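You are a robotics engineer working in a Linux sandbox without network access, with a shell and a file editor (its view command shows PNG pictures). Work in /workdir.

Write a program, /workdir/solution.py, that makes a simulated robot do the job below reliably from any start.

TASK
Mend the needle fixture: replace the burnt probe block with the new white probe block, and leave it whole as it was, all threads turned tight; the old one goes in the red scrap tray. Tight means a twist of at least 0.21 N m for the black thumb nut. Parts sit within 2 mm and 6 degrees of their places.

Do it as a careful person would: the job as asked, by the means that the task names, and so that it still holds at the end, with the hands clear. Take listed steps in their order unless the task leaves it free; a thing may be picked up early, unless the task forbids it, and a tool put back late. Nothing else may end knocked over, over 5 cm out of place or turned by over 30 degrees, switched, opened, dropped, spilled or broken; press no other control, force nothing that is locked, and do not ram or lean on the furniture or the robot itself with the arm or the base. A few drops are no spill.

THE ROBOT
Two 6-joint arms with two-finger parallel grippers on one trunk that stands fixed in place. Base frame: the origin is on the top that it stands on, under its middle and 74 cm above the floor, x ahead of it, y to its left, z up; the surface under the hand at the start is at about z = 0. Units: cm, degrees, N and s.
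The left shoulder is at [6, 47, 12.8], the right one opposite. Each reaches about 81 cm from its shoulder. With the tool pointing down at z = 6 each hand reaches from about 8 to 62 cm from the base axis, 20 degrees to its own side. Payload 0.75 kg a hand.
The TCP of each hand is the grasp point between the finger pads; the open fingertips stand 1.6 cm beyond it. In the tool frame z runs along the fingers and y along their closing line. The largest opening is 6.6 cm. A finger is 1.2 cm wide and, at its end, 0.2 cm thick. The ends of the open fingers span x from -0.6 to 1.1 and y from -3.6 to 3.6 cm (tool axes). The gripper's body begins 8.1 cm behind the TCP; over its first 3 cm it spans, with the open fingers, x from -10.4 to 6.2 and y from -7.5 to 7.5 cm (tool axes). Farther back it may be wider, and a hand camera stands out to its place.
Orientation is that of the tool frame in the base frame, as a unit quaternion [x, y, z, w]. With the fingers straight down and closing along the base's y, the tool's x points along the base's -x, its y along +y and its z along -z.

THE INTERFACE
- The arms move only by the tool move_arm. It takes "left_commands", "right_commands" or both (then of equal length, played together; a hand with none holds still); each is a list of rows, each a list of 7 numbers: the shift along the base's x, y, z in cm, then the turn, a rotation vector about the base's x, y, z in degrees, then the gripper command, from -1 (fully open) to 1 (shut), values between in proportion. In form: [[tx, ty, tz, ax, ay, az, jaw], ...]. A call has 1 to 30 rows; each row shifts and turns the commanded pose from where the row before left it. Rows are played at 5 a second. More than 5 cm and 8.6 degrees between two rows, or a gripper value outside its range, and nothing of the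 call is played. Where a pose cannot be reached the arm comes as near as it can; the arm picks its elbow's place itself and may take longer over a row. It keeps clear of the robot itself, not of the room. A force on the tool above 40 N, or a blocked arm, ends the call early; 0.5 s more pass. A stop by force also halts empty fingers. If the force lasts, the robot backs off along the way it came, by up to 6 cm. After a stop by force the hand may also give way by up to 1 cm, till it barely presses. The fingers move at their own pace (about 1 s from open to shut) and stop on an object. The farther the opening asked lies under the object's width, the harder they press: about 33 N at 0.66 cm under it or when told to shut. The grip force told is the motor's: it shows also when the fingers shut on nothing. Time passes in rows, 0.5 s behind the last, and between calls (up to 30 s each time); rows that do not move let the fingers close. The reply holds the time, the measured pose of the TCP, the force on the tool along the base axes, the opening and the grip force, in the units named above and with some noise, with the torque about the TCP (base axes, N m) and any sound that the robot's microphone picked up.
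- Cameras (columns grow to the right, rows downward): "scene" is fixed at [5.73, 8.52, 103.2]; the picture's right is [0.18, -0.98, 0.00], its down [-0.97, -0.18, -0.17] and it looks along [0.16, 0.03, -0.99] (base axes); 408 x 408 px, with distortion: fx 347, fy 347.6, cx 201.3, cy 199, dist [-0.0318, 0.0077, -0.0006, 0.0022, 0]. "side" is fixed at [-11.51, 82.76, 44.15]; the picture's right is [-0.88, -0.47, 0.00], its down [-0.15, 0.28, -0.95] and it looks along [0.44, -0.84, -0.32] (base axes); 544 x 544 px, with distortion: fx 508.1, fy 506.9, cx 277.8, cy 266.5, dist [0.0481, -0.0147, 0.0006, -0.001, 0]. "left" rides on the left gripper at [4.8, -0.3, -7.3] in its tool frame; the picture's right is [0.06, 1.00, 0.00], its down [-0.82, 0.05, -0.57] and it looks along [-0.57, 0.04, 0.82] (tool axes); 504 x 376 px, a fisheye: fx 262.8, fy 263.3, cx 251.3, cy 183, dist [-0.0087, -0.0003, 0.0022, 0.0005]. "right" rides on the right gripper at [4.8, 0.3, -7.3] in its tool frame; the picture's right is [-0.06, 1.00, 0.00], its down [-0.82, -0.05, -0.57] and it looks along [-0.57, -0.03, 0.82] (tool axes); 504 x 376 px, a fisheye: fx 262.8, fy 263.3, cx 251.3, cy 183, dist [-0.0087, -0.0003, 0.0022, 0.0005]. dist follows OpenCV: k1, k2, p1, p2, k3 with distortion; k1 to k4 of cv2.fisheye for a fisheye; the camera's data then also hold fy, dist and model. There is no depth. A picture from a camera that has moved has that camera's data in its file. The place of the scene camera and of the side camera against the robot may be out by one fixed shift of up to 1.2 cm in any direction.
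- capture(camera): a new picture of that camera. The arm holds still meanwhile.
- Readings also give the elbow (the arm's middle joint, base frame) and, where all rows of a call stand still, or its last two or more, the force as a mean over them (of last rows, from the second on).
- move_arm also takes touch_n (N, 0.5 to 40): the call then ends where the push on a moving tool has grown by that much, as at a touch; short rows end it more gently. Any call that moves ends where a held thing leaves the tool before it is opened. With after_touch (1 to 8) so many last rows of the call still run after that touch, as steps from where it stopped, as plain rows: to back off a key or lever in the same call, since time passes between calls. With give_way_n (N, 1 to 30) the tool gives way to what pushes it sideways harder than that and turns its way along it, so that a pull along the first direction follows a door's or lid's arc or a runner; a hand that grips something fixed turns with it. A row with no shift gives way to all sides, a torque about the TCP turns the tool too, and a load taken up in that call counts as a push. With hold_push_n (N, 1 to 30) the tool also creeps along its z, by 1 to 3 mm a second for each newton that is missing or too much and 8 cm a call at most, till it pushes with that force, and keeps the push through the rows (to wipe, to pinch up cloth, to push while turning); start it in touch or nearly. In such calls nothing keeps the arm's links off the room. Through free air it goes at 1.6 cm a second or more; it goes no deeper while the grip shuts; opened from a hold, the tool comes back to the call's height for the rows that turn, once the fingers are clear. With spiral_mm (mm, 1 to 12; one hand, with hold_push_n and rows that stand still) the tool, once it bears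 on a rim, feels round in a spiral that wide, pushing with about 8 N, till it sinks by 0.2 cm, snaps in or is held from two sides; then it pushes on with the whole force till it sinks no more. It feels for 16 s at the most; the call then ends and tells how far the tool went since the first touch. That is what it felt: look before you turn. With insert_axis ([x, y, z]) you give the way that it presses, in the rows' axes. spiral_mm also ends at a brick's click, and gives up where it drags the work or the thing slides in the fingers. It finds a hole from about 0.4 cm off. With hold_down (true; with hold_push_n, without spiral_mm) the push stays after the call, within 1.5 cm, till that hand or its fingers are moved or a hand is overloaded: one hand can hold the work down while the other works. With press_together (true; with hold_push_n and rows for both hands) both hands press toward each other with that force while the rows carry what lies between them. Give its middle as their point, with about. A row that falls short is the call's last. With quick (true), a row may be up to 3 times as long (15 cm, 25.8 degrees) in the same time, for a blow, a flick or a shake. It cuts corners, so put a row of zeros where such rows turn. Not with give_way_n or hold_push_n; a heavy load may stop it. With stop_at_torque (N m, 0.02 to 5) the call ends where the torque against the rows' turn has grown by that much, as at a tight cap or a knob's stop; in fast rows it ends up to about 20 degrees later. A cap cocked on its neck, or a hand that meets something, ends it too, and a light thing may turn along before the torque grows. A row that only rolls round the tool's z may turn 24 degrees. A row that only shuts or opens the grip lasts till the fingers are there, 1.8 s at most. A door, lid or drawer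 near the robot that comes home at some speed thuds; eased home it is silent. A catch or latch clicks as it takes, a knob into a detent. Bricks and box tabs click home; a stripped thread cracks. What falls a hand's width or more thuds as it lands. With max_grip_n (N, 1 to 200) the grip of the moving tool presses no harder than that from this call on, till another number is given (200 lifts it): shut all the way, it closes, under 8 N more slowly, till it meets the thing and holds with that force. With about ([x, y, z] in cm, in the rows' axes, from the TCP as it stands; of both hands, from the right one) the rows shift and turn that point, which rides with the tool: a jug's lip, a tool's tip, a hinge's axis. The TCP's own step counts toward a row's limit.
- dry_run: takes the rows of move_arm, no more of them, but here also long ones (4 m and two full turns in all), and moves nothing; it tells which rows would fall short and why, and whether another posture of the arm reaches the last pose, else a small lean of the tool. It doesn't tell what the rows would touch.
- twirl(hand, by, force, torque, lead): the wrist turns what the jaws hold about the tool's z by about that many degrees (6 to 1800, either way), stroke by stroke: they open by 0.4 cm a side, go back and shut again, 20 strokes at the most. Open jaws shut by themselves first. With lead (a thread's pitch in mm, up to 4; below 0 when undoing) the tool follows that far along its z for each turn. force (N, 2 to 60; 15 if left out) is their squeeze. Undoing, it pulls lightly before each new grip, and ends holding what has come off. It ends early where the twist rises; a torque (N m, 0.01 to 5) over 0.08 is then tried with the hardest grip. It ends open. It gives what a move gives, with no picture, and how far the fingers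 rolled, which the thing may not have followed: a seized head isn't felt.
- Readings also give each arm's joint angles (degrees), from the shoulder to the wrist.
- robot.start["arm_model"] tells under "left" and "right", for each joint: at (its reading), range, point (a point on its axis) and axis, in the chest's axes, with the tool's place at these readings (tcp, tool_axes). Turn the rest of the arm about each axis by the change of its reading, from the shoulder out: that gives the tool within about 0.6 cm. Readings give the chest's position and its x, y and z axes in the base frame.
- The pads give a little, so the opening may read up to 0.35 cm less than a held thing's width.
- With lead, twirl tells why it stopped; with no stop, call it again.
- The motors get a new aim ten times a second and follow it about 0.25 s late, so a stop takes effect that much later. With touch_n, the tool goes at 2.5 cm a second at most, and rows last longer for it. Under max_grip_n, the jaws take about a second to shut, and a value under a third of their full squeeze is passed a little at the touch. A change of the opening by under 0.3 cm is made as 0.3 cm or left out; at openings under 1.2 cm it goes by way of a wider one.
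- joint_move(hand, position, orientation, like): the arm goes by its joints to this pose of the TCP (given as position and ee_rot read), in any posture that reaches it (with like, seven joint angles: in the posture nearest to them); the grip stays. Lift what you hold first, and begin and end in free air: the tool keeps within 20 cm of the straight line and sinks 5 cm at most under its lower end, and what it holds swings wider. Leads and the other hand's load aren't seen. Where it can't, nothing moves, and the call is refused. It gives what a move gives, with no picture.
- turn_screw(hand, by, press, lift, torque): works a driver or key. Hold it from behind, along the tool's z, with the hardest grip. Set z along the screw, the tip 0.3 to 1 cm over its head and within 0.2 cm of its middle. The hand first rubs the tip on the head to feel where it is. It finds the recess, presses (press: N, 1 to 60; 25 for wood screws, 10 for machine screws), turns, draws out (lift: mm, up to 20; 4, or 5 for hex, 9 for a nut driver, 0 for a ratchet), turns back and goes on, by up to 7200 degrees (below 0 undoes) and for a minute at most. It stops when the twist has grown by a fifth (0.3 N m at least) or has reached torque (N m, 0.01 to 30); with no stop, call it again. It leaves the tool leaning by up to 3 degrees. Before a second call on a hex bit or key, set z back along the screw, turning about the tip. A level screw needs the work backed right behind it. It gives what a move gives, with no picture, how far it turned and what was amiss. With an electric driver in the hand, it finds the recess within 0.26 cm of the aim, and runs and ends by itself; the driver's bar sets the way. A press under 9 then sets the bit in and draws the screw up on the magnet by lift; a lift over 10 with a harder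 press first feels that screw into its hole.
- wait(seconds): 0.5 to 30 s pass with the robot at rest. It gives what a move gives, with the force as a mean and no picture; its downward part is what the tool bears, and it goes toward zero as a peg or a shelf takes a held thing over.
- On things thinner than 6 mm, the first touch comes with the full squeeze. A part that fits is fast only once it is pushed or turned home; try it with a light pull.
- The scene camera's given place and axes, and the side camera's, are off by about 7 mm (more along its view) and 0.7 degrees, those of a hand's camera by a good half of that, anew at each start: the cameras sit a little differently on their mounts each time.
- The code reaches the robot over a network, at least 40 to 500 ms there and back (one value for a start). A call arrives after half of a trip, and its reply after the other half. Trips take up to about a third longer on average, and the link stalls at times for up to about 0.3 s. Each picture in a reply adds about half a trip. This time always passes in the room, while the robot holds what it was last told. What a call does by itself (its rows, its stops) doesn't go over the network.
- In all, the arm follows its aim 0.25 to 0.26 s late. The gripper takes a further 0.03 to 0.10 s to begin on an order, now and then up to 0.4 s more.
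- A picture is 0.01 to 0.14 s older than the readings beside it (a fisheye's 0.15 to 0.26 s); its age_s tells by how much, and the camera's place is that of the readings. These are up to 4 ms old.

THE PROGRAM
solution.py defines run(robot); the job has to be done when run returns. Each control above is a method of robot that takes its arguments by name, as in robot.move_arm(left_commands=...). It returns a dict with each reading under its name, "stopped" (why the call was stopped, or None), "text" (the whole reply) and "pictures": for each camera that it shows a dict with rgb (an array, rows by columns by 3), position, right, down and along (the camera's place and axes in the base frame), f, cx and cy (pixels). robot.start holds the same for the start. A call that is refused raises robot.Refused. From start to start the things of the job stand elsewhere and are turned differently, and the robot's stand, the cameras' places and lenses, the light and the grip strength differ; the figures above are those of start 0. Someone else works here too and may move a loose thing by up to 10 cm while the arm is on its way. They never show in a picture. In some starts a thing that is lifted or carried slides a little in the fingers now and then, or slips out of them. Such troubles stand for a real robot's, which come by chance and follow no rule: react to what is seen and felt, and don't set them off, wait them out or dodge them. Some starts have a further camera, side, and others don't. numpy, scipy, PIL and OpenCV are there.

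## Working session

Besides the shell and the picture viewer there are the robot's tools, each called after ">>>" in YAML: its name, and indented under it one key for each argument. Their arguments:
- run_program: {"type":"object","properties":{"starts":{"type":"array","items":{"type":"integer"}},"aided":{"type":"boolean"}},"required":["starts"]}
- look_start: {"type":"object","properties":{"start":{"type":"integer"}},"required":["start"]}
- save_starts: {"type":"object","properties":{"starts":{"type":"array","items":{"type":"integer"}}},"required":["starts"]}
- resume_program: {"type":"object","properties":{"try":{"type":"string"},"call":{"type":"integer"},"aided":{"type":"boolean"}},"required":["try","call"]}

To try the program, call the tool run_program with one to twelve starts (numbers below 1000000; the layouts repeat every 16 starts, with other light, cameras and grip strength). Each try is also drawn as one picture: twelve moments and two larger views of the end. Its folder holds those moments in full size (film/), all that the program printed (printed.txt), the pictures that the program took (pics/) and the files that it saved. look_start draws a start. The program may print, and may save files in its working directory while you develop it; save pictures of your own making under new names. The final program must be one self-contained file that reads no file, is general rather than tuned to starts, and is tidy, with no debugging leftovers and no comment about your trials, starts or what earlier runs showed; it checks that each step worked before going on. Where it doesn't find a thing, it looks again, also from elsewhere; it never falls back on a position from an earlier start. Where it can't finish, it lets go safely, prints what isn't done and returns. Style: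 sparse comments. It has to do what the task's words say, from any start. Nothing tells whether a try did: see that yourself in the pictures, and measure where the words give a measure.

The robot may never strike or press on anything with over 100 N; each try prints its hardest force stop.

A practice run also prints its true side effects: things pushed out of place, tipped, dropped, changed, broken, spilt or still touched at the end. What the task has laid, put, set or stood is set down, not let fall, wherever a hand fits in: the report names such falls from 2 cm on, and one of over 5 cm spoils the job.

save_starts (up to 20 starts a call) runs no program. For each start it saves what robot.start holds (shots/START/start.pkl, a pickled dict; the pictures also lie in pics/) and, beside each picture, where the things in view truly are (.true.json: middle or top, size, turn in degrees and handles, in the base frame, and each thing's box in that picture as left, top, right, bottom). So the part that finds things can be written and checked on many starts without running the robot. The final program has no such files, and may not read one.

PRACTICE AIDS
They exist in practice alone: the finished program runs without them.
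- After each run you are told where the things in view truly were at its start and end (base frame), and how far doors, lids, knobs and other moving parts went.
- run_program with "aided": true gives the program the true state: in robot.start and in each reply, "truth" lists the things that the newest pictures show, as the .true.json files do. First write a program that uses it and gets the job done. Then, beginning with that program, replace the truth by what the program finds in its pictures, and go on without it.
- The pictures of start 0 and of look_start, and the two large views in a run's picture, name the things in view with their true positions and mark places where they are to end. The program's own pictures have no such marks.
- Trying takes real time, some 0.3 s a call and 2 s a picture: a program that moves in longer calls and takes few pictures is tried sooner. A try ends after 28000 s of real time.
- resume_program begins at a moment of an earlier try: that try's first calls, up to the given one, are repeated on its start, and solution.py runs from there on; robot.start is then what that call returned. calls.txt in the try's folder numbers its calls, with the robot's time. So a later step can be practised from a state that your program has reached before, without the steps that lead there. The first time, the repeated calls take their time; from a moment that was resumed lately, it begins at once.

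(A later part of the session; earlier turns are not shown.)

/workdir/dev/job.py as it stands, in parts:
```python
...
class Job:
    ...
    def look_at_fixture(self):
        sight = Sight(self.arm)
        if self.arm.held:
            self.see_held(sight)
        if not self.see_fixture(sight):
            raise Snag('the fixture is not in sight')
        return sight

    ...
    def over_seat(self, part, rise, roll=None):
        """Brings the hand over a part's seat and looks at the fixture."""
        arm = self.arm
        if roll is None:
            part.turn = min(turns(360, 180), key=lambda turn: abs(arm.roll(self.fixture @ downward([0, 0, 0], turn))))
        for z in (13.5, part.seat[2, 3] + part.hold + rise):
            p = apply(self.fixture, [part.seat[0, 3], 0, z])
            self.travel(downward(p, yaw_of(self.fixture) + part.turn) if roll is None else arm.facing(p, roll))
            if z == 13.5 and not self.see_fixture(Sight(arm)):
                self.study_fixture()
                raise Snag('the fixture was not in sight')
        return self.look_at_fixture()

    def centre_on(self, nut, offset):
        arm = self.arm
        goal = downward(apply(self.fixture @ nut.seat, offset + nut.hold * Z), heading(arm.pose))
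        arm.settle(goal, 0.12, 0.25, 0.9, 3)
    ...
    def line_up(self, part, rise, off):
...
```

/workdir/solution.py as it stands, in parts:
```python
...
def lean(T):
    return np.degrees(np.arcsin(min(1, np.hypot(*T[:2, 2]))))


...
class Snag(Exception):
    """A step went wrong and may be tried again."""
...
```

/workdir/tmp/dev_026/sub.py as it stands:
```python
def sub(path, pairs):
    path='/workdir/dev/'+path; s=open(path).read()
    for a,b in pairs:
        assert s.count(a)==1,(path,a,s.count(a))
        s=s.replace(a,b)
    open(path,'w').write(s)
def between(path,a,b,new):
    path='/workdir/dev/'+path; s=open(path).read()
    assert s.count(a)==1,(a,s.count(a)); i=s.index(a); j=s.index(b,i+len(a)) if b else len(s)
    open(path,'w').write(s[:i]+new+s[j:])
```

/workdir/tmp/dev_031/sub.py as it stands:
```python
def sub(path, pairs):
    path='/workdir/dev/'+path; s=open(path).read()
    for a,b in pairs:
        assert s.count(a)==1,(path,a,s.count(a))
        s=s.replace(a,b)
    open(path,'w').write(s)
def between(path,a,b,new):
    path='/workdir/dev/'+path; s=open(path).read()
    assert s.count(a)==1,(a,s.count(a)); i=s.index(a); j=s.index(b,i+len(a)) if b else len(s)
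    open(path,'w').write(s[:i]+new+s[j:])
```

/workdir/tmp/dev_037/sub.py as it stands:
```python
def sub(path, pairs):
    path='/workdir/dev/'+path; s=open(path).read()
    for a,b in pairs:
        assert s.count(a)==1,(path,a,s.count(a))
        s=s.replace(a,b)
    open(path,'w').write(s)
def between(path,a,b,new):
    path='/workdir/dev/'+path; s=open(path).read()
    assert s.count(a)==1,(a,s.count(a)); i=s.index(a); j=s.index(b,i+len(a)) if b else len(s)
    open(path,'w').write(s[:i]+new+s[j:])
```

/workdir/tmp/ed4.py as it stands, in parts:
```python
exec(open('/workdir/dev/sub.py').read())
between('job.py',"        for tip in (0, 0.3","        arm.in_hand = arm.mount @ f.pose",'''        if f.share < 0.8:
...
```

```bash
cd /workdir && cat dev/head.py dev/arm.py dev/tail.py
```

```text
"""Replaces the burnt probe block of the needle fixture with the new white one.

The scene camera finds the things roughly. The hand cameras then fit edge models to the fixture, to the loose parts
and to the load in the fingers, which also shows how far the arms' readings lie from the truth. Every step is checked
by sight or touch and is taken up again when it fails. Lengths are in cm; the fixture's frame lies on the table under
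the middle of its plate, with x along the row of blocks.
"""
import cv2
import numpy as np
from scipy.spatial.transform import Rotation as Rot
# how far each joint's command has to lead before friction lets it move
SLACK = np.radians([0.12, 0.9, 0.25, 0.12, 0.17, 0.15])
FINE = np.radians([0.05, 0.15, 0.15, 0.2, 0.2, 0.25])
# bends the elbow and keeps the hand's pitch
DRAW_IN = np.array([0, -0.5, 1, 0, -0.5, 0])
OPENING = 6.6
ROLL = 160


class Snag(Exception):
    """A step went wrong and may be tried again."""


def read_pose(reply, hand):
    return pose_of(Rot.from_quat(reply[hand + '_ee_rot']).as_matrix(), reply[hand + '_position'])


class Sight:
    """A hand camera's picture with its place and the fingers masked."""

    def __init__(self, arm):
        self.view = View(arm.link.capture(camera=arm.hand)['pictures'][arm.hand])
        self.mask = finger_mask(self.view, inv(arm.mount), arm.width)
        self.arm = arm

    @property
    def eye(self):
        return self.arm.pose @ self.arm.mount


class Arm:
    """One arm: keeps track of its commanded pose and of how far its readings lie from the truth."""

    def __init__(self, link, hand):
        self.link, self.hand = link, hand
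        self.chain = Chain(link.start, hand)
        self.shoulder = self.chain.point[0, :2]
        self.side, self.sense = np.sign(self.shoulder[1]), np.sign(self.chain.axis[5, 2])
        self.bias, self.cov, self.anchor = np.zeros(6), None, None
        read = read_pose(link.start, hand)
        plumb = downward(read[:3, 3], 0)
        self.aim = self.chain.solve(pose_of(rot(0.7 * gap(plumb, read)[3:]) @ plumb[:3, :3], read[:3, 3]), self.joints)
        self.lead, self.slack, self.way = self.aim - self.joints, SLACK, np.zeros(6)
        self.doubt = np.array([np.diag(np.square([0.02, 0.35 * s])) for s in SLACK])
        self.jaw, self.least_bend = -1.0, np.radians(29)
        self.mount = self.given_mount = inv(read) @ View(link.start['pictures'][hand]).given
        self.held = self.in_hand = None

    @property
    def joints(self):
        seed = np.radians(self.link.last[self.hand + '_joint angles'])[self.chain.keep]
        return self.chain.solve(read_pose(self.link.last, self.hand), seed)

    @property
    def pose(self):
        return self.chain.forward(self.joints + self.bias)

    @property
    def width(self):
        return self.link.last[self.hand + '_width']

    @property
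    def force(self):
        return np.array(self.link.last[self.hand + '_contact_force'])

    @property
    def twist(self):
        return self.link.last[self.hand + '_ft_torque'][2]

    @property
    def wrist(self):
        return self.sense * np.degrees(self.aim[5])

    def grips(self, part):
        return abs(self.width - part.width()) < 0.35

    def distance(self, p):
        return np.linalg.norm(p[..., :2] - self.shoulder, axis=-1)

    def bearing(self, p):
        return np.arctan2(p[..., 1] - self.shoulder[1], p[..., 0] - self.shoulder[0])

    def roll(self, T):
        return wrap(heading(T) - self.bearing(T[:3, 3]))

    def facing(self, p, roll=0):
        return downward(p, self.bearing(np.asarray(p)) + np.radians(roll))

    @staticmethod
    def span(z):
        """How far from the shoulder the hand works well, pointing down at this height."""
        return np.sqrt(59.5 ** 2 - (np.minimum(z, 40) + 7.65) ** 2)

    def reaches(self, p):
        return (self.distance(p) < self.span(p[..., 2])) & (self.distance(p) > 16) & (np.abs(self.bearing(p)) < 2.3)

    def cramp(self, p):
        """By how much a place is so near that the upper arm would lean out over the side of its base."""
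        aside = np.maximum(np.abs(np.sin(self.bearing(p))), 0.1)
        upright = 5.8 + np.sqrt(30 ** 2 - (23.2 - np.clip(p[..., 2], 0, 40)) ** 2)
        return np.maximum(upright - 6 / aside - self.distance(p), 0)

    def eased(self, T, most=4.0, rise=0.0):
        """The pose moved away from the shoulder, so that the upper arm stays clear of a wall beside it."""
        p = T[:3, 3]
        return flat(*(p[:2] - self.shoulder) * min(self.cramp(p + rise * Z), most) / self.distance(p), 0, 0) @ T

    def within_reach(self, T):
        T, d = T.copy(), self.distance(T[:3, 3])
        T[:2, 3] = self.shoulder + (T[:2, 3] - self.shoulder) * np.clip(d, 15.5, self.span(T[2, 3]) + 0.5) / d
        return T

    def send(self, rows, **options):
        """Plays rows of shift, turn and jaw; tells whether a rising twist ended them."""
        rows = [[float(x) for x in row] for row in rows]
        for i in range(0, len(rows), 30):
            reply = self.link.move_arm(**{self.hand + '_commands': rows[i:i + 30]}, **options)
            if reply['stopped']:
                self.aim, self.way = self.joints, np.zeros(6)
                if 'torque grew' not in reply['stopped']:
                    raise Snag(reply['stopped'])
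                return True
            if 'out of reach' in reply['text']:
                self.aim, self.way = self.joints + self.lead, np.zeros(6)
                self.least_bend += np.radians(3)
                raise Snag(f'the {self.hand} arm fell short')
        return False

    def line(self, goal, step):
        """Poses from here to the goal, turning the way round that the wrist allows."""
        here = self.pose
        now = self.sense * (self.joints[5] + self.bias[5])
        spin = self.roll(goal) - now + self.bearing(goal[:3, 3]) - self.bearing(here[:3, 3])
        spin += wrap(heading(goal) - heading(here) - spin)
        tilt = rotvec(goal[:3, :3] @ (rot([0, 0, spin]) @ here[:3, :3]).T)
        shift = goal[:3, 3] - here[:3, 3]
        n = max(2, int(np.ceil(max(np.linalg.norm(shift) / step, np.degrees(abs(spin) + np.linalg.norm(tilt)) / 7.5))))
        return [pose_of(rot(tilt * s) @ rot([0, 0, spin * s]) @ here[:3, :3], here[:3, 3] + shift * s)
                for s in np.arange(1, n + 1) / n]

    def follow(self, path, free=True, width=None):
        start = self.joints
        q, aim, way, rows = start, self.aim, self.way, [] if width is None else [self.set_jaw(width)]
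        for k, T in enumerate(path):
            ahead = self.chain.solve(self.within_reach(T), q + self.bias) - self.bias
            way = np.where(np.abs(ahead - q) * len(path) > FINE, np.sign(ahead - q), way)
            q = ahead
            new = q + self.lead + (way if k else (way + self.way) / 2) * self.slack
            new += max(self.least_bend - new[2], 0) * DRAW_IN
            new = np.clip(new, *(self.chain.range.T + [[0.03], [-0.03]]))
            d = gap(self.chain.forward(new), self.chain.forward(aim))
            d[3:] = np.degrees(d[3:])
            m = int(max(np.linalg.norm(d[:3]) / 4.9, np.linalg.norm(d[3:]) / 8.5)) + 1
            rows += [[*(d / m), self.jaw]] * m
            aim = new
        self.send(rows + [[0] * 6 + [self.jaw]])
        self.aim, self.way = aim, way
        if self.held and not self.grips(self.held):
            raise Snag(f'the {self.held.name} has slipped out of the fingers')
        if free:
            self.adapt(np.abs(self.joints - start)[1:3].sum())

    def adapt(self, travel):
        """Kalman update, joint by joint, of the command's steady lead and of the friction's slack."""
        self.doubt += np.diag([np.radians(0.12) ** 2 + (0.012 * travel) ** 2, np.radians(0.015) ** 2])
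        H = np.c_[np.ones(6), self.way]
        PH = np.einsum('jab,jb->ja', self.doubt, H)
        K = PH / ((H * PH).sum(1) + np.radians(0.18) ** 2)[:, None]
        miss = self.aim - self.joints - self.lead - self.way * self.slack
        self.lead, self.slack = self.lead + K[:, 0] * miss, np.clip(self.slack + K[:, 1] * miss, 0.4 * SLACK, 2 * SLACK)
        self.doubt -= K[:, :, None] * PH[:, None]

    def move(self, goal, step=2.5, free=True, width=None):
        self.follow(self.line(goal, step), free, width)

    def settle(self, goal, off=0.08, rise=0.2, turn=0.8, tries=5):
        for _ in range(tries):
            e = gap(goal, self.pose)
            if np.hypot(*e[:2]) < off and abs(e[2]) < rise and np.degrees(np.linalg.norm(e[3:])) < turn:
                break
            self.move(goal, 1.2)

    def draw_up(self, start, by, pull):
        """Rises from a pose in short steps; comes back where it takes more than this pull, and tells if it got up."""
        for rise in np.linspace(0, by, int(by / 0.91) + 2)[1:]:
            self.move(raised(start, rise), 0.45)
            note('lift', dg(gap(self.pose, start)), self.force)
            if self.force[2] < -pull:
                self.move(start, 0.45, False)
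                return False
        return True

    def set_jaw(self, width):
        self.jaw = float(np.clip(1 - 2 * width / OPENING, -1, 1))
        return [0] * 6 + [self.jaw]

    def relax(self):
        """Takes the strain against friction off the shoulder and the elbow."""
        aim = self.aim.copy()
        aim[1:3] -= self.way[1:3] * self.slack[1:3]
        d = gap(self.chain.forward(aim), self.chain.forward(self.aim))
        self.aim, self.way = aim, self.way * [1, 0, 0, 1, 1, 1]
        self.send([[*d[:3], *np.degrees(d[3:]), self.jaw]])

    def grip(self, width, **options):
        self.send([self.set_jaw(width)] * 2, **options)

    def stroke(self, to, width=None, step=23, **options):
        """Sets the fingers, then turns the last joint alone to an angle, anticlockwise from above."""
        angle = (to - self.wrist) * self.sense
        n = max(1, int(np.ceil(abs(angle) / step)))
        rows = [] if width is None else [self.set_jaw(width)]
        rows += [[0, 0, 0, *(self.chain.jacobian(self.aim)[1][3:, 5] * angle / n), self.jaw]] * n
        stopped = self.send(rows, **options)
        if not stopped:
            self.aim[5] += np.radians(angle)
        return stopped

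    def calibrate(self, view):
        """Finds the camera's true place on the hand from the fingers' edges; tells whether they were seen."""
        T0, shape = inv(self.given_mount), finger_shape(self.width)
        sigma = np.r_[[0.35] * 3, [np.radians(0.25)] * 3]
        starts = [best_shifts(view, shape, T0 @ flat(0, 0, dz, 0), reach=24, keep=1)[0] for dz in (-0.5, 0, 0.5)]
        fits = [fit(view, shape, T0, sigma, pivot=self.given_mount[:3, 3], start=s) for s in starts]
        f = max(fits, key=lambda f: f.count)
        self.mount = inv(f.pose)
        note('calibrate', f.count, f.share)
        return f.share > 0.7

    def learn(self, seen, still):
        """Kalman update of the joint offsets from a sight of the fixture, which stands level on the table."""
        q = self.joints
        T, J = self.chain.jacobian(q + self.bias)
        fixture = T @ self.mount @ seen
        place = np.array([*fixture[:2, 3], yaw_of(fixture)])
        if self.cov is None:
            spread = np.radians([1.5, 1.2, 1.5, 3, 3, 4])
            self.cov, self.anchor = np.diag(np.square(np.r_[np.zeros(6), 1.5, 1.5, np.radians(2)])), place
            self.cov[:6, :6] = np.linalg.inv(np.diag(spread ** -2) + J[:3].T @ J[:3] / 0.6 ** 2)
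        elif not still or np.abs(place - self.anchor)[:2].max() > 2 or abs(wrap(place[2] - self.anchor[2])) > 0.1:
            self.cov[6:, 6:] += np.diag(np.square([3, 3, 0.2]))
            self.anchor = place
        measured = flat(*self.anchor[:2], 0, self.anchor[2]) @ inv(seen) @ inv(self.mount)
        lever = T[:3, 3] - [*self.anchor[:2], 0]
        H = np.c_[J, -np.r_[X, 0, 0, 0], -np.r_[Y, 0, 0, 0], -np.r_[np.cross(Z, lever), Z]]
        noise = np.diag(np.square(np.r_[[0.12] * 3, np.radians([0.3] * 3)]))
        self.update(H, gap(measured, T), noise)
        note('learn', dg(gap(measured, T)))

    def agree(self, anchor, cov):
        """Takes in where the other arm has the fixture."""
        miss = anchor - self.anchor
        self.update(np.eye(9)[6:], np.r_[miss[:2], wrap(miss[2])], cov)

    def update(self, H, miss, noise):
        K = self.cov @ H.T @ np.linalg.inv(H @ self.cov @ H.T + noise)
        self.cov = self.cov - K @ H @ self.cov
        self.bias, self.anchor = self.bias + (K @ miss)[:6], self.anchor + (K @ miss)[6:]
class Link:
    """The robot with its latest readings."""

    def __init__(self, robot):
        self.robot, self.Refused = robot, robot.Refused
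        self.start = self.last = robot.start

    def move_arm(self, **arguments):
        self.last = self.robot.move_arm(**arguments)
        return self.last

    def capture(self, camera):
        return self.robot.capture(camera=camera)


def run(robot):
    job = Job(Link(robot))
    steps = job.steps()
    while steps and job.attempt(*steps[0][1:]):
        steps.pop(0)
    left = [step[0] for step in steps]
    if not job.withdraw():
        left.append('take the hands clear')
    print('Not done: ' + ', '.join(left) if left else 'The fixture is mended.')
```

```bash
cd /workdir && python3 - <<'E'
exec(open('/workdir/dev/sub.py').read())
sub('job.py',[("""        self.look_at_fixture()
        self.line_up(part, 3.2, 0.3)
""","""        self.look_at_fixture()
        if lean(self.arm.in_hand) > 10:
            raise Snag('the white block hangs askew in the fingers')
        self.line_up(part, 3.2, 0.3)
""")])
E
./mk.sh; grep -n "^DROPS\|^CROWD\|^COCK\|^SLIPS\|^RESUME" solution.py; cp -r dev tmp/dev_044
```

```text
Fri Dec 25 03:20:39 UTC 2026
1855:RESUME = None
1857:DROPS = False
1858:CROWD = False
1859:SLIPS = None
1919:COCK = False
```

>>> run_program:
  starts: [192,193,194,195,196,197,198,199,200,201,202,203]
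  aided: true

```text
start 192: the program ran to its end; ended at 808 s after 433 calls; force stops 0; side effects: none; picture: runs/044_start192/film.png
truly, at the start (base frame, cm): needle fixture middle [28.0, 20.5, 3.5], turned -90.0 degrees; blue probe block middle [27.7, 25.5, 3.9], turned -90.0 degrees; white probe block middle [20.7, 0.4, 2.1], turned -17.0 degrees; yellow probe block middle [27.7, 15.5, 3.9], turned -90.0 degrees; green guide plate middle [27.7, 20.5, 4.3], turned -90.0 degrees; black thumb nut middle [27.7, 29.3, 6.4], turned -90.0 degrees; black thumb nut middle [27.7, 11.7, 6.4], turned -90.0 degrees; burnt probe block middle [27.7, 20.5, 3.9], turned -90.0 degrees; red scrap tray top [21.9, -22.4, 0.4], turned -136.0 degrees; fixture leaflet middle [51.0, 3.0, 13.3], turned -94.0 degrees; red scrap tray middle [21.9, -22.4, 1.4], turned -136.0 degrees; needle bin middle [58.5, 57.0, 3.0], turned -90.0 degrees
truly, at the end (base frame, cm): needle fixture middle [27.4, 20.7, 3.5], turned -88.0 degrees; blue probe block middle [26.9, 25.6, 3.9], turned -88.0 degrees; white probe block middle [27.1, 20.7, 3.9], turned -88.0 degrees; yellow probe block middle [27.2, 15.7, 3.9], turned -88.0 degrees; green guide plate middle [27.0, 20.7, 4.3], turned -88.0 degrees; black thumb nut middle [26.7, 29.4, 6.4], turned 178.0 degrees; black thumb nut middle [27.4, 11.9, 6.4], turned 29.0 degrees; burnt probe block middle [21.6, -22.9, 2.5], turned -136.0 degrees; red scrap tray top [21.9, -22.4, 0.4], turned -136.0 degrees; red scrap tray middle [21.9, -22.4, 1.4], turned -136.0 degrees; needle bin middle [58.5, 57.0, 3.0], turned -90.0 degrees
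nut tightened to 0.40 N m as read
nut tightened to 0.44 N m as read
ALL DONE

start 193: the program ran to its end; ended at 816 s after 474 calls; force stops 0; side effects: none; picture: runs/044_start193/film.png
truly, at the start (base frame, cm): needle fixture middle [35.0, 8.2, 3.5], turned -101.0 degrees; blue probe block middle [35.5, 13.2, 3.9], turned -101.0 degrees; white probe block middle [13.5, -23.6, 2.1], turned -180.0 degrees; yellow probe block middle [33.7, 3.4, 3.9], turned -101.0 degrees; green guide plate middle [34.6, 8.3, 4.3], turned -101.0 degrees; black thumb nut middle [36.2, 16.9, 6.4], turned -101.0 degrees; black thumb nut middle [33.0, -0.4, 6.4], turned -101.0 degrees; burnt probe block middle [34.6, 8.3, 3.9], turned -101.0 degrees; red scrap tray top [17.7, -8.1, 0.4], turned -162.0 degrees; red scrap tray middle [17.7, -8.1, 1.4], turned -162.0 degrees; fixture leaflet middle [59.4, -4.6, 13.3], turned -90.0 degrees
truly, at the end (base frame, cm): needle fixture middle [34.7, 8.2, 3.5], turned -100.0 degrees; blue probe block middle [35.3, 13.2, 3.9], turned -100.0 degrees; white probe block middle [34.4, 8.3, 3.9], turned 79.0 degrees; yellow probe block middle [33.5, 3.4, 3.9], turned -100.0 degrees; green guide plate middle [34.3, 8.3, 4.3], turned -100.0 degrees; black thumb nut middle [36.0, 16.9, 6.4], turned 80.0 degrees; black thumb nut middle [32.8, -0.4, 6.4], turned -54.0 degrees; burnt probe block middle [17.6, -8.5, 2.5], turned -71.0 degrees; red scrap tray top [17.7, -8.1, 0.4], turned -162.0 degrees; needle bin middle [63.5, 52.0, 3.0], turned -90.0 degrees; red scrap tray middle [17.7, -8.1, 1.4], turned -162.0 degrees
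nut tightened to 0.37 N m as read
nut tightened to 0.42 N m as read
ALL DONE

start 194: the program ran to its end; ended at 695 s after 447 calls; force stops 0; side effects: none; picture: runs/044_start194/film.png
truly, at the start (base frame, cm): needle fixture middle [31.6, 3.8, 3.5], turned -90.0 degrees; blue probe block middle [31.3, 8.8, 3.9], turned -90.0 degrees; white probe block middle [24.2, -23.4, 2.1], turned 140.0 degrees; yellow probe block middle [31.3, -1.2, 3.9], turned -90.0 degrees; green guide plate middle [31.3, 3.8, 4.3], turned -90.0 degrees; black thumb nut middle [31.3, 12.6, 6.4], turned -90.0 degrees; black thumb nut middle [31.3, -5.0, 6.4], turned -90.0 degrees; burnt probe block middle [31.3, 3.8, 3.9], turned -90.0 degrees; red scrap tray top [13.7, -6.3, 0.4], turned -112.0 degrees; fixture leaflet middle [55.7, -12.8, 13.3], turned -106.0 degrees; red scrap tray middle [13.7, -6.3, 1.4], turned -112.0 degrees
truly, at the end (base frame, cm): needle fixture middle [31.4, 3.8, 3.5], turned -90.0 degrees; blue probe block middle [31.0, 8.8, 3.9], turned -90.0 degrees; white probe block middle [31.0, 3.8, 3.9], turned 90.0 degrees; yellow probe block middle [31.0, -1.2, 3.9], turned -90.0 degrees; green guide plate middle [30.9, 3.8, 4.3], turned -90.0 degrees; black thumb nut middle [31.1, 12.6, 6.4], turned 99.0 degrees; black thumb nut middle [30.9, -5.0, 6.4], turned -23.0 degrees; burnt probe block middle [13.5, -6.3, 2.5], turned -22.0 degrees; red scrap tray top [13.7, -6.3, 0.4], turned -112.0 degrees; needle bin middle [63.5, 42.0, 3.0], turned -90.0 degrees; fixture leaflet middle [55.7, -12.8, 13.3], turned -106.0 degrees; red scrap tray middle [13.7, -6.3, 1.4], turned -112.0 degrees
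nut tightened to 0.42 N m as read
nut tightened to 0.40 N m as read
ALL DONE

start 195: the program ran to its end; ended at 892 s after 479 calls; force stops 0; side effects: none; picture: runs/044_start195/film.png
truly, at the start (base frame, cm): needle fixture middle [30.1, 7.6, 3.5], turned -97.0 degrees; blue probe block middle [30.3, 12.6, 3.9], turned -97.0 degrees; white probe block middle [17.9, -17.5, 2.1], turned -36.0 degrees; yellow probe block middle [29.1, 2.6, 3.9], turned -97.0 degrees; green guide plate middle [29.7, 7.6, 4.3], turned -97.0 degrees; black thumb nut middle [30.8, 16.3, 6.4], turned -97.0 degrees; black thumb nut middle [28.7, -1.1, 6.4], turned -97.0 degrees; burnt probe block middle [29.7, 7.6, 3.9], turned -97.0 degrees; red scrap tray top [3.0, -12.2, 0.4], turned -2.0 degrees; fixture leaflet middle [51.0, 1.0, 13.3], turned -97.0 degrees; red scrap tray middle [3.0, -12.2, 1.4], turned -2.0 degrees
truly, at the end (base frame, cm): needle fixture middle [30.0, 7.6, 3.5], turned -97.0 degrees; blue probe block middle [30.3, 12.6, 3.9], turned -97.0 degrees; white probe block middle [29.7, 7.7, 3.9], turned -97.0 degrees; yellow probe block middle [29.1, 2.7, 3.9], turned -97.0 degrees; green guide plate middle [29.6, 7.7, 4.3], turned -97.0 degrees; black thumb nut middle [30.7, 16.4, 6.4], turned 72.0 degrees; black thumb nut middle [28.6, -1.1, 6.4], turned 21.0 degrees; burnt probe block middle [3.1, -12.2, 2.5], turned -2.0 degrees; red scrap tray top [3.0, -12.2, 0.4], turned -2.0 degrees; needle bin middle [58.5, 47.0, 3.0], turned -90.0 degrees; red scrap tray middle [3.0, -12.2, 1.4], turned -2.0 degrees
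nut tightened to 0.43 N m as read
nut tightened to 0.38 N m as read
ALL DONE

start 196: the program ran to its end; ended at 744 s after 436 calls; force stops 0; side effects: none; picture: runs/044_start196/film.png
truly, at the start (base frame, cm): needle fixture middle [33.9, 5.7, 3.5], turned -92.0 degrees; blue probe block middle [33.8, 10.7, 3.9], turned -92.0 degrees; white probe block middle [26.6, -15.9, 2.1], turned -54.0 degrees; yellow probe block middle [33.4, 0.8, 3.9], turned -92.0 degrees; green guide plate middle [33.6, 5.8, 4.3], turned -92.0 degrees; black thumb nut middle [34.0, 14.5, 6.4], turned -92.0 degrees; black thumb nut middle [33.2, -3.0, 6.4], turned -92.0 degrees; burnt probe block middle [33.6, 5.8, 3.9], turned -92.0 degrees; red scrap tray top [19.1, -2.9, 0.4], turned 69.0 degrees; fixture leaflet middle [53.8, 6.8, 13.3], turned -88.0 degrees; red scrap tray middle [19.1, -2.9, 1.4], turned 69.0 degrees
truly, at the end (base frame, cm): needle fixture middle [33.8, 5.7, 3.5], turned -92.0 degrees; blue probe block middle [33.6, 10.7, 3.9], turned -92.0 degrees; white probe block middle [33.4, 5.7, 3.9], turned -92.0 degrees; yellow probe block middle [33.2, 0.7, 3.9], turned -92.0 degrees; green guide plate middle [33.4, 5.6, 4.3], turned -92.0 degrees; black thumb nut middle [33.8, 14.5, 6.4], turned 44.0 degrees; black thumb nut middle [33.1, -3.1, 6.4], turned 63.0 degrees; burnt probe block middle [19.3, -2.9, 2.5], turned -111.0 degrees; red scrap tray top [19.1, -2.9, 0.4], turned 69.0 degrees; needle bin middle [63.5, 47.0, 3.0], turned -90.0 degrees; red scrap tray middle [19.1, -2.9, 1.4], turned 69.0 degrees; fixture leaflet middle [53.8, 6.8, 13.3], turned -88.0 degrees
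nut tightened to 0.39 N m as read
nut tightened to 0.38 N m as read
ALL DONE

start 197: the program ran to its end; ended at 836 s after 460 calls; force stops 0; side effects: none; picture: runs/044_start197/film.png
truly, at the start (base frame, cm): needle fixture middle [34.2, 1.5, 3.5], turned -98.0 degrees; blue probe block middle [34.5, 6.5, 3.9], turned -98.0 degrees; white probe block middle [32.5, -21.9, 2.1], turned 46.0 degrees; yellow probe block middle [33.1, -3.4, 3.9], turned -98.0 degrees; green guide plate middle [33.8, 1.5, 4.3], turned -98.0 degrees; black thumb nut middle [35.0, 10.3, 6.4], turned -98.0 degrees; black thumb nut middle [32.6, -7.2, 6.4], turned -98.0 degrees; burnt probe block middle [33.8, 1.5, 3.9], turned -98.0 degrees; red scrap tray top [15.9, -15.3, 0.4], turned -125.0 degrees; fixture leaflet middle [54.7, -8.0, 13.3], turned -89.0 degrees; red scrap tray middle [15.9, -15.3, 1.4], turned -125.0 degrees
truly, at the end (base frame, cm): needle fixture middle [33.8, 1.6, 3.5], turned -96.0 degrees; blue probe block middle [34.0, 6.6, 3.9], turned -96.0 degrees; white probe block middle [33.5, 1.7, 3.9], turned 84.0 degrees; yellow probe block middle [32.9, -3.3, 3.9], turned -96.0 degrees; green guide plate middle [33.5, 1.7, 4.3], turned -96.0 degrees; black thumb nut middle [34.4, 10.4, 6.4], turned 57.0 degrees; black thumb nut middle [32.5, -7.1, 6.4], turned 41.0 degrees; burnt probe block middle [15.9, -15.5, 2.5], turned -36.0 degrees; red scrap tray top [15.9, -15.3, 0.4], turned -125.0 degrees; needle bin middle [58.5, 42.0, 3.0], turned -90.0 degrees; red scrap tray middle [15.9, -15.3, 1.4], turned -125.0 degrees; fixture leaflet middle [54.7, -8.0, 13.3], turned -89.0 degrees
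nut tightened to 0.38 N m as read
nut tightened to 0.39 N m as read
ALL DONE

start 198: the program ran to its end; ended at 779 s after 500 calls; force stops 0; side effects: none; picture: runs/044_start198/film.png
truly, at the start (base frame, cm): needle fixture middle [22.2, 13.4, 3.5], turned -104.0 degrees; blue probe block middle [23.0, 18.3, 3.9], turned -104.0 degrees; white probe block middle [26.6, -12.3, 2.1], turned 66.0 degrees; yellow probe block middle [20.6, 8.6, 3.9], turned -104.0 degrees; green guide plate middle [21.8, 13.5, 4.3], turned -104.0 degrees; black thumb nut middle [23.9, 22.0, 6.4], turned -104.0 degrees; black thumb nut middle [19.8, 4.9, 6.4], turned -104.0 degrees; burnt probe block middle [21.8, 13.5, 3.9], turned -104.0 degrees; red scrap tray top [10.0, -13.9, 0.4], turned 94.0 degrees; fixture leaflet middle [46.1, -9.8, 13.3], turned -78.0 degrees; red scrap tray middle [10.0, -13.9, 1.4], turned 94.0 degrees
truly, at the end (base frame, cm): needle fixture middle [21.9, 13.6, 3.5], turned -103.0 degrees; blue probe block middle [22.7, 18.5, 3.9], turned -103.0 degrees; white probe block middle [21.5, 13.7, 3.9], turned 77.0 degrees; yellow probe block middle [20.4, 8.8, 3.9], turned -103.0 degrees; green guide plate middle [21.5, 13.6, 4.3], turned -103.0 degrees; black thumb nut middle [23.5, 22.2, 6.4], turned 136.0 degrees; black thumb nut middle [19.6, 5.1, 6.4], turned -152.0 degrees; burnt probe block middle [9.5, -13.8, 2.5], turned 4.0 degrees; red scrap tray top [10.0, -13.9, 0.4], turned 94.0 degrees; needle bin middle [58.5, 47.0, 3.0], turned -90.0 degrees; fixture leaflet middle [46.1, -9.8, 13.3], turned -78.0 degrees; red scrap tray middle [10.0, -13.9, 1.4], turned 94.0 degrees
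nut tightened to 0.38 N m as read
nut tightened to 0.41 N m as read
ALL DONE

start 199: the program ran to its end; ended at 800 s after 443 calls; force stops 0; side effects: none; picture: runs/044_start199/film.png
truly, at the start (base frame, cm): needle fixture middle [36.6, 2.5, 3.5], turned -85.0 degrees; blue probe block middle [35.8, 7.4, 3.9], turned -85.0 degrees; white probe block middle [26.5, -13.2, 2.1], turned 135.0 degrees; yellow probe block middle [36.7, -2.5, 3.9], turned -85.0 degrees; green guide plate middle [36.3, 2.5, 4.3], turned -85.0 degrees; black thumb nut middle [35.4, 11.2, 6.4], turned -85.0 degrees; black thumb nut middle [37.1, -6.3, 6.4], turned -85.0 degrees; burnt probe block middle [36.3, 2.5, 3.9], turned -85.0 degrees; red scrap tray top [14.3, 0.5, 0.4], turned -13.0 degrees; fixture leaflet middle [60.1, -8.8, 13.3], turned -89.0 degrees; red scrap tray middle [14.3, 0.5, 1.4], turned -13.0 degrees
truly, at the end (base frame, cm): needle fixture middle [36.4, 2.5, 3.5], turned -84.0 degrees; blue probe block middle [35.5, 7.4, 3.9], turned -84.0 degrees; white probe block middle [36.1, 2.5, 3.9], turned -84.0 degrees; yellow probe block middle [36.6, -2.5, 3.9], turned -84.0 degrees; green guide plate middle [36.1, 2.4, 4.3], turned -84.0 degrees; black thumb nut middle [35.1, 11.2, 6.4], turned 74.0 degrees; black thumb nut middle [37.0, -6.3, 6.4], turned 61.0 degrees; burnt probe block middle [15.7, 0.6, 2.5], turned -103.0 degrees; red scrap tray top [14.3, 0.5, 0.4], turned -13.0 degrees; needle bin middle [63.5, 52.0, 3.0], turned -90.0 degrees
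nut tightened to 0.38 N m as read
nut tightened to 0.41 N m as read
ALL DONE

start 200: the program ran to its end; ended at 694 s after 413 calls; force stops 0; side effects: none; picture: runs/044_start200/film.png
truly, at the start (base frame, cm): needle fixture middle [35.8, 15.1, 3.5], turned -102.0 degrees; blue probe block middle [36.5, 20.1, 3.9], turned -102.0 degrees; white probe block middle [20.4, -5.5, 2.1], turned -49.0 degrees; yellow probe block middle [34.3, 10.3, 3.9], turned -102.0 degrees; green guide plate middle [35.4, 15.2, 4.3], turned -102.0 degrees; black thumb nut middle [37.3, 23.8, 6.4], turned -102.0 degrees; black thumb nut middle [33.5, 6.6, 6.4], turned -102.0 degrees; burnt probe block middle [35.4, 15.2, 3.9], turned -102.0 degrees; red scrap tray top [15.8, 8.2, 0.4], turned 94.0 degrees; red scrap tray middle [15.8, 8.2, 1.4], turned 94.0 degrees; fixture leaflet middle [56.9, 6.4, 13.3], turned -85.0 degrees
truly, at the end (base frame, cm): needle fixture middle [35.6, 15.2, 3.5], turned -102.0 degrees; blue probe block middle [36.3, 20.2, 3.9], turned -102.0 degrees; white probe block middle [35.2, 15.3, 3.9], turned -103.0 degrees; yellow probe block middle [34.2, 10.4, 3.9], turned -102.0 degrees; green guide plate middle [35.3, 15.2, 4.3], turned -102.0 degrees; black thumb nut middle [37.1, 23.9, 6.4], turned 83.0 degrees; black thumb nut middle [33.3, 6.7, 6.4], turned -167.0 degrees; burnt probe block middle [15.8, 8.5, 2.5], turned -85.0 degrees; red scrap tray top [15.8, 8.2, 0.4], turned 94.0 degrees; red scrap tray middle [15.8, 8.2, 1.4], turned 94.0 degrees; needle bin middle [63.5, 57.0, 3.0], turned -90.0 degrees
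nut tightened to 0.40 N m as read
nut tightened to 0.38 N m as read
ALL DONE

start 201: the program ran to its end; ended at 857 s after 478 calls; force stops 0; side effects: none; picture: runs/044_start201/film.png
truly, at the start (base frame, cm): needle fixture middle [27.1, 15.4, 3.5], turned -56.0 degrees; blue probe block middle [24.0, 19.4, 3.9], turned -56.0 degrees; white probe block middle [27.7, -7.4, 2.1], turned -104.0 degrees; yellow probe block middle [29.6, 11.1, 3.9], turned -56.0 degrees; green guide plate middle [26.8, 15.2, 4.3], turned -56.0 degrees; black thumb nut middle [21.9, 22.5, 6.4], turned -56.0 degrees; black thumb nut middle [31.8, 7.9, 6.4], turned -56.0 degrees; burnt probe block middle [26.8, 15.2, 3.9], turned -56.0 degrees; red scrap tray top [15.5, -12.6, 0.4], turned -141.0 degrees; red scrap tray middle [15.5, -12.6, 1.4], turned -141.0 degrees; fixture leaflet middle [51.7, 8.4, 13.3], turned -94.0 degrees
truly, at the end (base frame, cm): needle fixture middle [27.0, 15.5, 3.5], turned -56.0 degrees; blue probe block middle [23.9, 19.4, 3.9], turned -56.0 degrees; white probe block middle [26.8, 15.3, 3.9], turned -56.0 degrees; yellow probe block middle [29.6, 11.2, 3.9], turned -56.0 degrees; green guide plate middle [26.7, 15.4, 4.3], turned -56.0 degrees; black thumb nut middle [21.8, 22.5, 6.4], turned 159.0 degrees; black thumb nut middle [31.7, 8.0, 6.4], turned 23.0 degrees; burnt probe block middle [15.4, -13.1, 2.5], turned -141.0 degrees; red scrap tray top [15.5, -12.6, 0.4], turned -141.0 degrees; needle bin middle [58.5, 57.0, 3.0], turned -90.0 degrees; red scrap tray middle [15.5, -12.6, 1.4], turned -141.0 degrees; fixture leaflet middle [51.7, 8.4, 13.3], turned -94.0 degrees
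the white block is not where it was
nut tightened to 0.40 N m as read
nut tightened to 0.38 N m as read
ALL DONE

start 202: the program ran to its end; ended at 729 s after 459 calls; force stops 0; side effects: none; picture: runs/044_start202/film.png
truly, at the start (base frame, cm): needle fixture middle [35.7, 10.3, 3.5], turned -92.0 degrees; blue probe block middle [35.6, 15.3, 3.9], turned -92.0 degrees; white probe block middle [11.8, -27.7, 2.1], turned -170.0 degrees; yellow probe block middle [35.2, 5.3, 3.9], turned -92.0 degrees; green guide plate middle [35.4, 10.3, 4.3], turned -92.0 degrees; black thumb nut middle [35.8, 19.1, 6.4], turned -92.0 degrees; black thumb nut middle [35.0, 1.5, 6.4], turned -92.0 degrees; burnt probe block middle [35.4, 10.3, 3.9], turned -92.0 degrees; red scrap tray top [26.7, -16.2, 0.4], turned -9.0 degrees; red scrap tray middle [26.7, -16.2, 1.4], turned -9.0 degrees; fixture leaflet middle [55.0, 4.6, 13.3], turned -85.0 degrees
truly, at the end (base frame, cm): needle fixture middle [35.4, 10.3, 3.5], turned -93.0 degrees; blue probe block middle [35.3, 15.3, 3.9], turned -93.0 degrees; white probe block middle [35.1, 10.3, 3.9], turned 87.0 degrees; yellow probe block middle [34.8, 5.3, 3.9], turned -93.0 degrees; green guide plate middle [35.1, 10.2, 4.3], turned -93.0 degrees; black thumb nut middle [35.5, 19.1, 6.4], turned 77.0 degrees; black thumb nut middle [34.7, 1.5, 6.4], turned -99.0 degrees; burnt probe block middle [26.7, -16.5, 2.5], turned -99.0 degrees; red scrap tray top [26.7, -16.2, 0.4], turned -9.0 degrees; red scrap tray middle [26.7, -16.2, 1.4], turned -9.0 degrees; needle bin middle [63.5, 47.0, 3.0], turned -90.0 degrees
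nut tightened to 0.40 N m as read
nut tightened to 0.37 N m as read
ALL DONE

start 203: the program ran to its end; ended at 792 s after 444 calls; force stops 0; side effects: none; picture: runs/044_start203/film.png
truly, at the start (base frame, cm): needle fixture middle [33.7, 22.3, 3.5], turned -120.0 degrees; blue probe block middle [35.9, 26.8, 3.9], turned -120.0 degrees; white probe block middle [23.5, -8.8, 2.1], turned -4.0 degrees; yellow probe block middle [30.9, 18.2, 3.9], turned -120.0 degrees; green guide plate middle [33.4, 22.5, 4.3], turned -120.0 degrees; black thumb nut middle [37.9, 30.1, 6.4], turned -120.0 degrees; black thumb nut middle [29.0, 14.9, 6.4], turned -120.0 degrees; burnt probe block middle [33.4, 22.5, 3.9], turned -120.0 degrees; red scrap tray top [31.3, 1.0, 0.4], turned -10.0 degrees; red scrap tray middle [31.3, 1.0, 1.4], turned -10.0 degrees
truly, at the end (base frame, cm): needle fixture middle [33.7, 22.4, 3.5], turned -120.0 degrees; blue probe block middle [35.9, 26.9, 3.9], turned -120.0 degrees; white probe block middle [33.4, 22.5, 3.9], turned -120.0 degrees; yellow probe block middle [30.8, 18.2, 3.9], turned -120.0 degrees; green guide plate middle [33.4, 22.5, 4.3], turned -120.0 degrees; black thumb nut middle [37.8, 30.2, 6.4], turned -167.0 degrees; black thumb nut middle [28.9, 14.9, 6.4], turned -35.0 degrees; burnt probe block middle [31.6, 1.2, 2.5], turned -100.0 degrees; red scrap tray top [31.3, 1.0, 0.4], turned -10.0 degrees; needle bin middle [63.5, 57.0, 3.0], turned -90.0 degrees; red scrap tray middle [31.3, 1.0, 1.4], turned -10.0 degrees
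the white block is out of reach
nut tightened to 0.40 N m as read
nut tightened to 0.38 N m as read
ALL DONE
```

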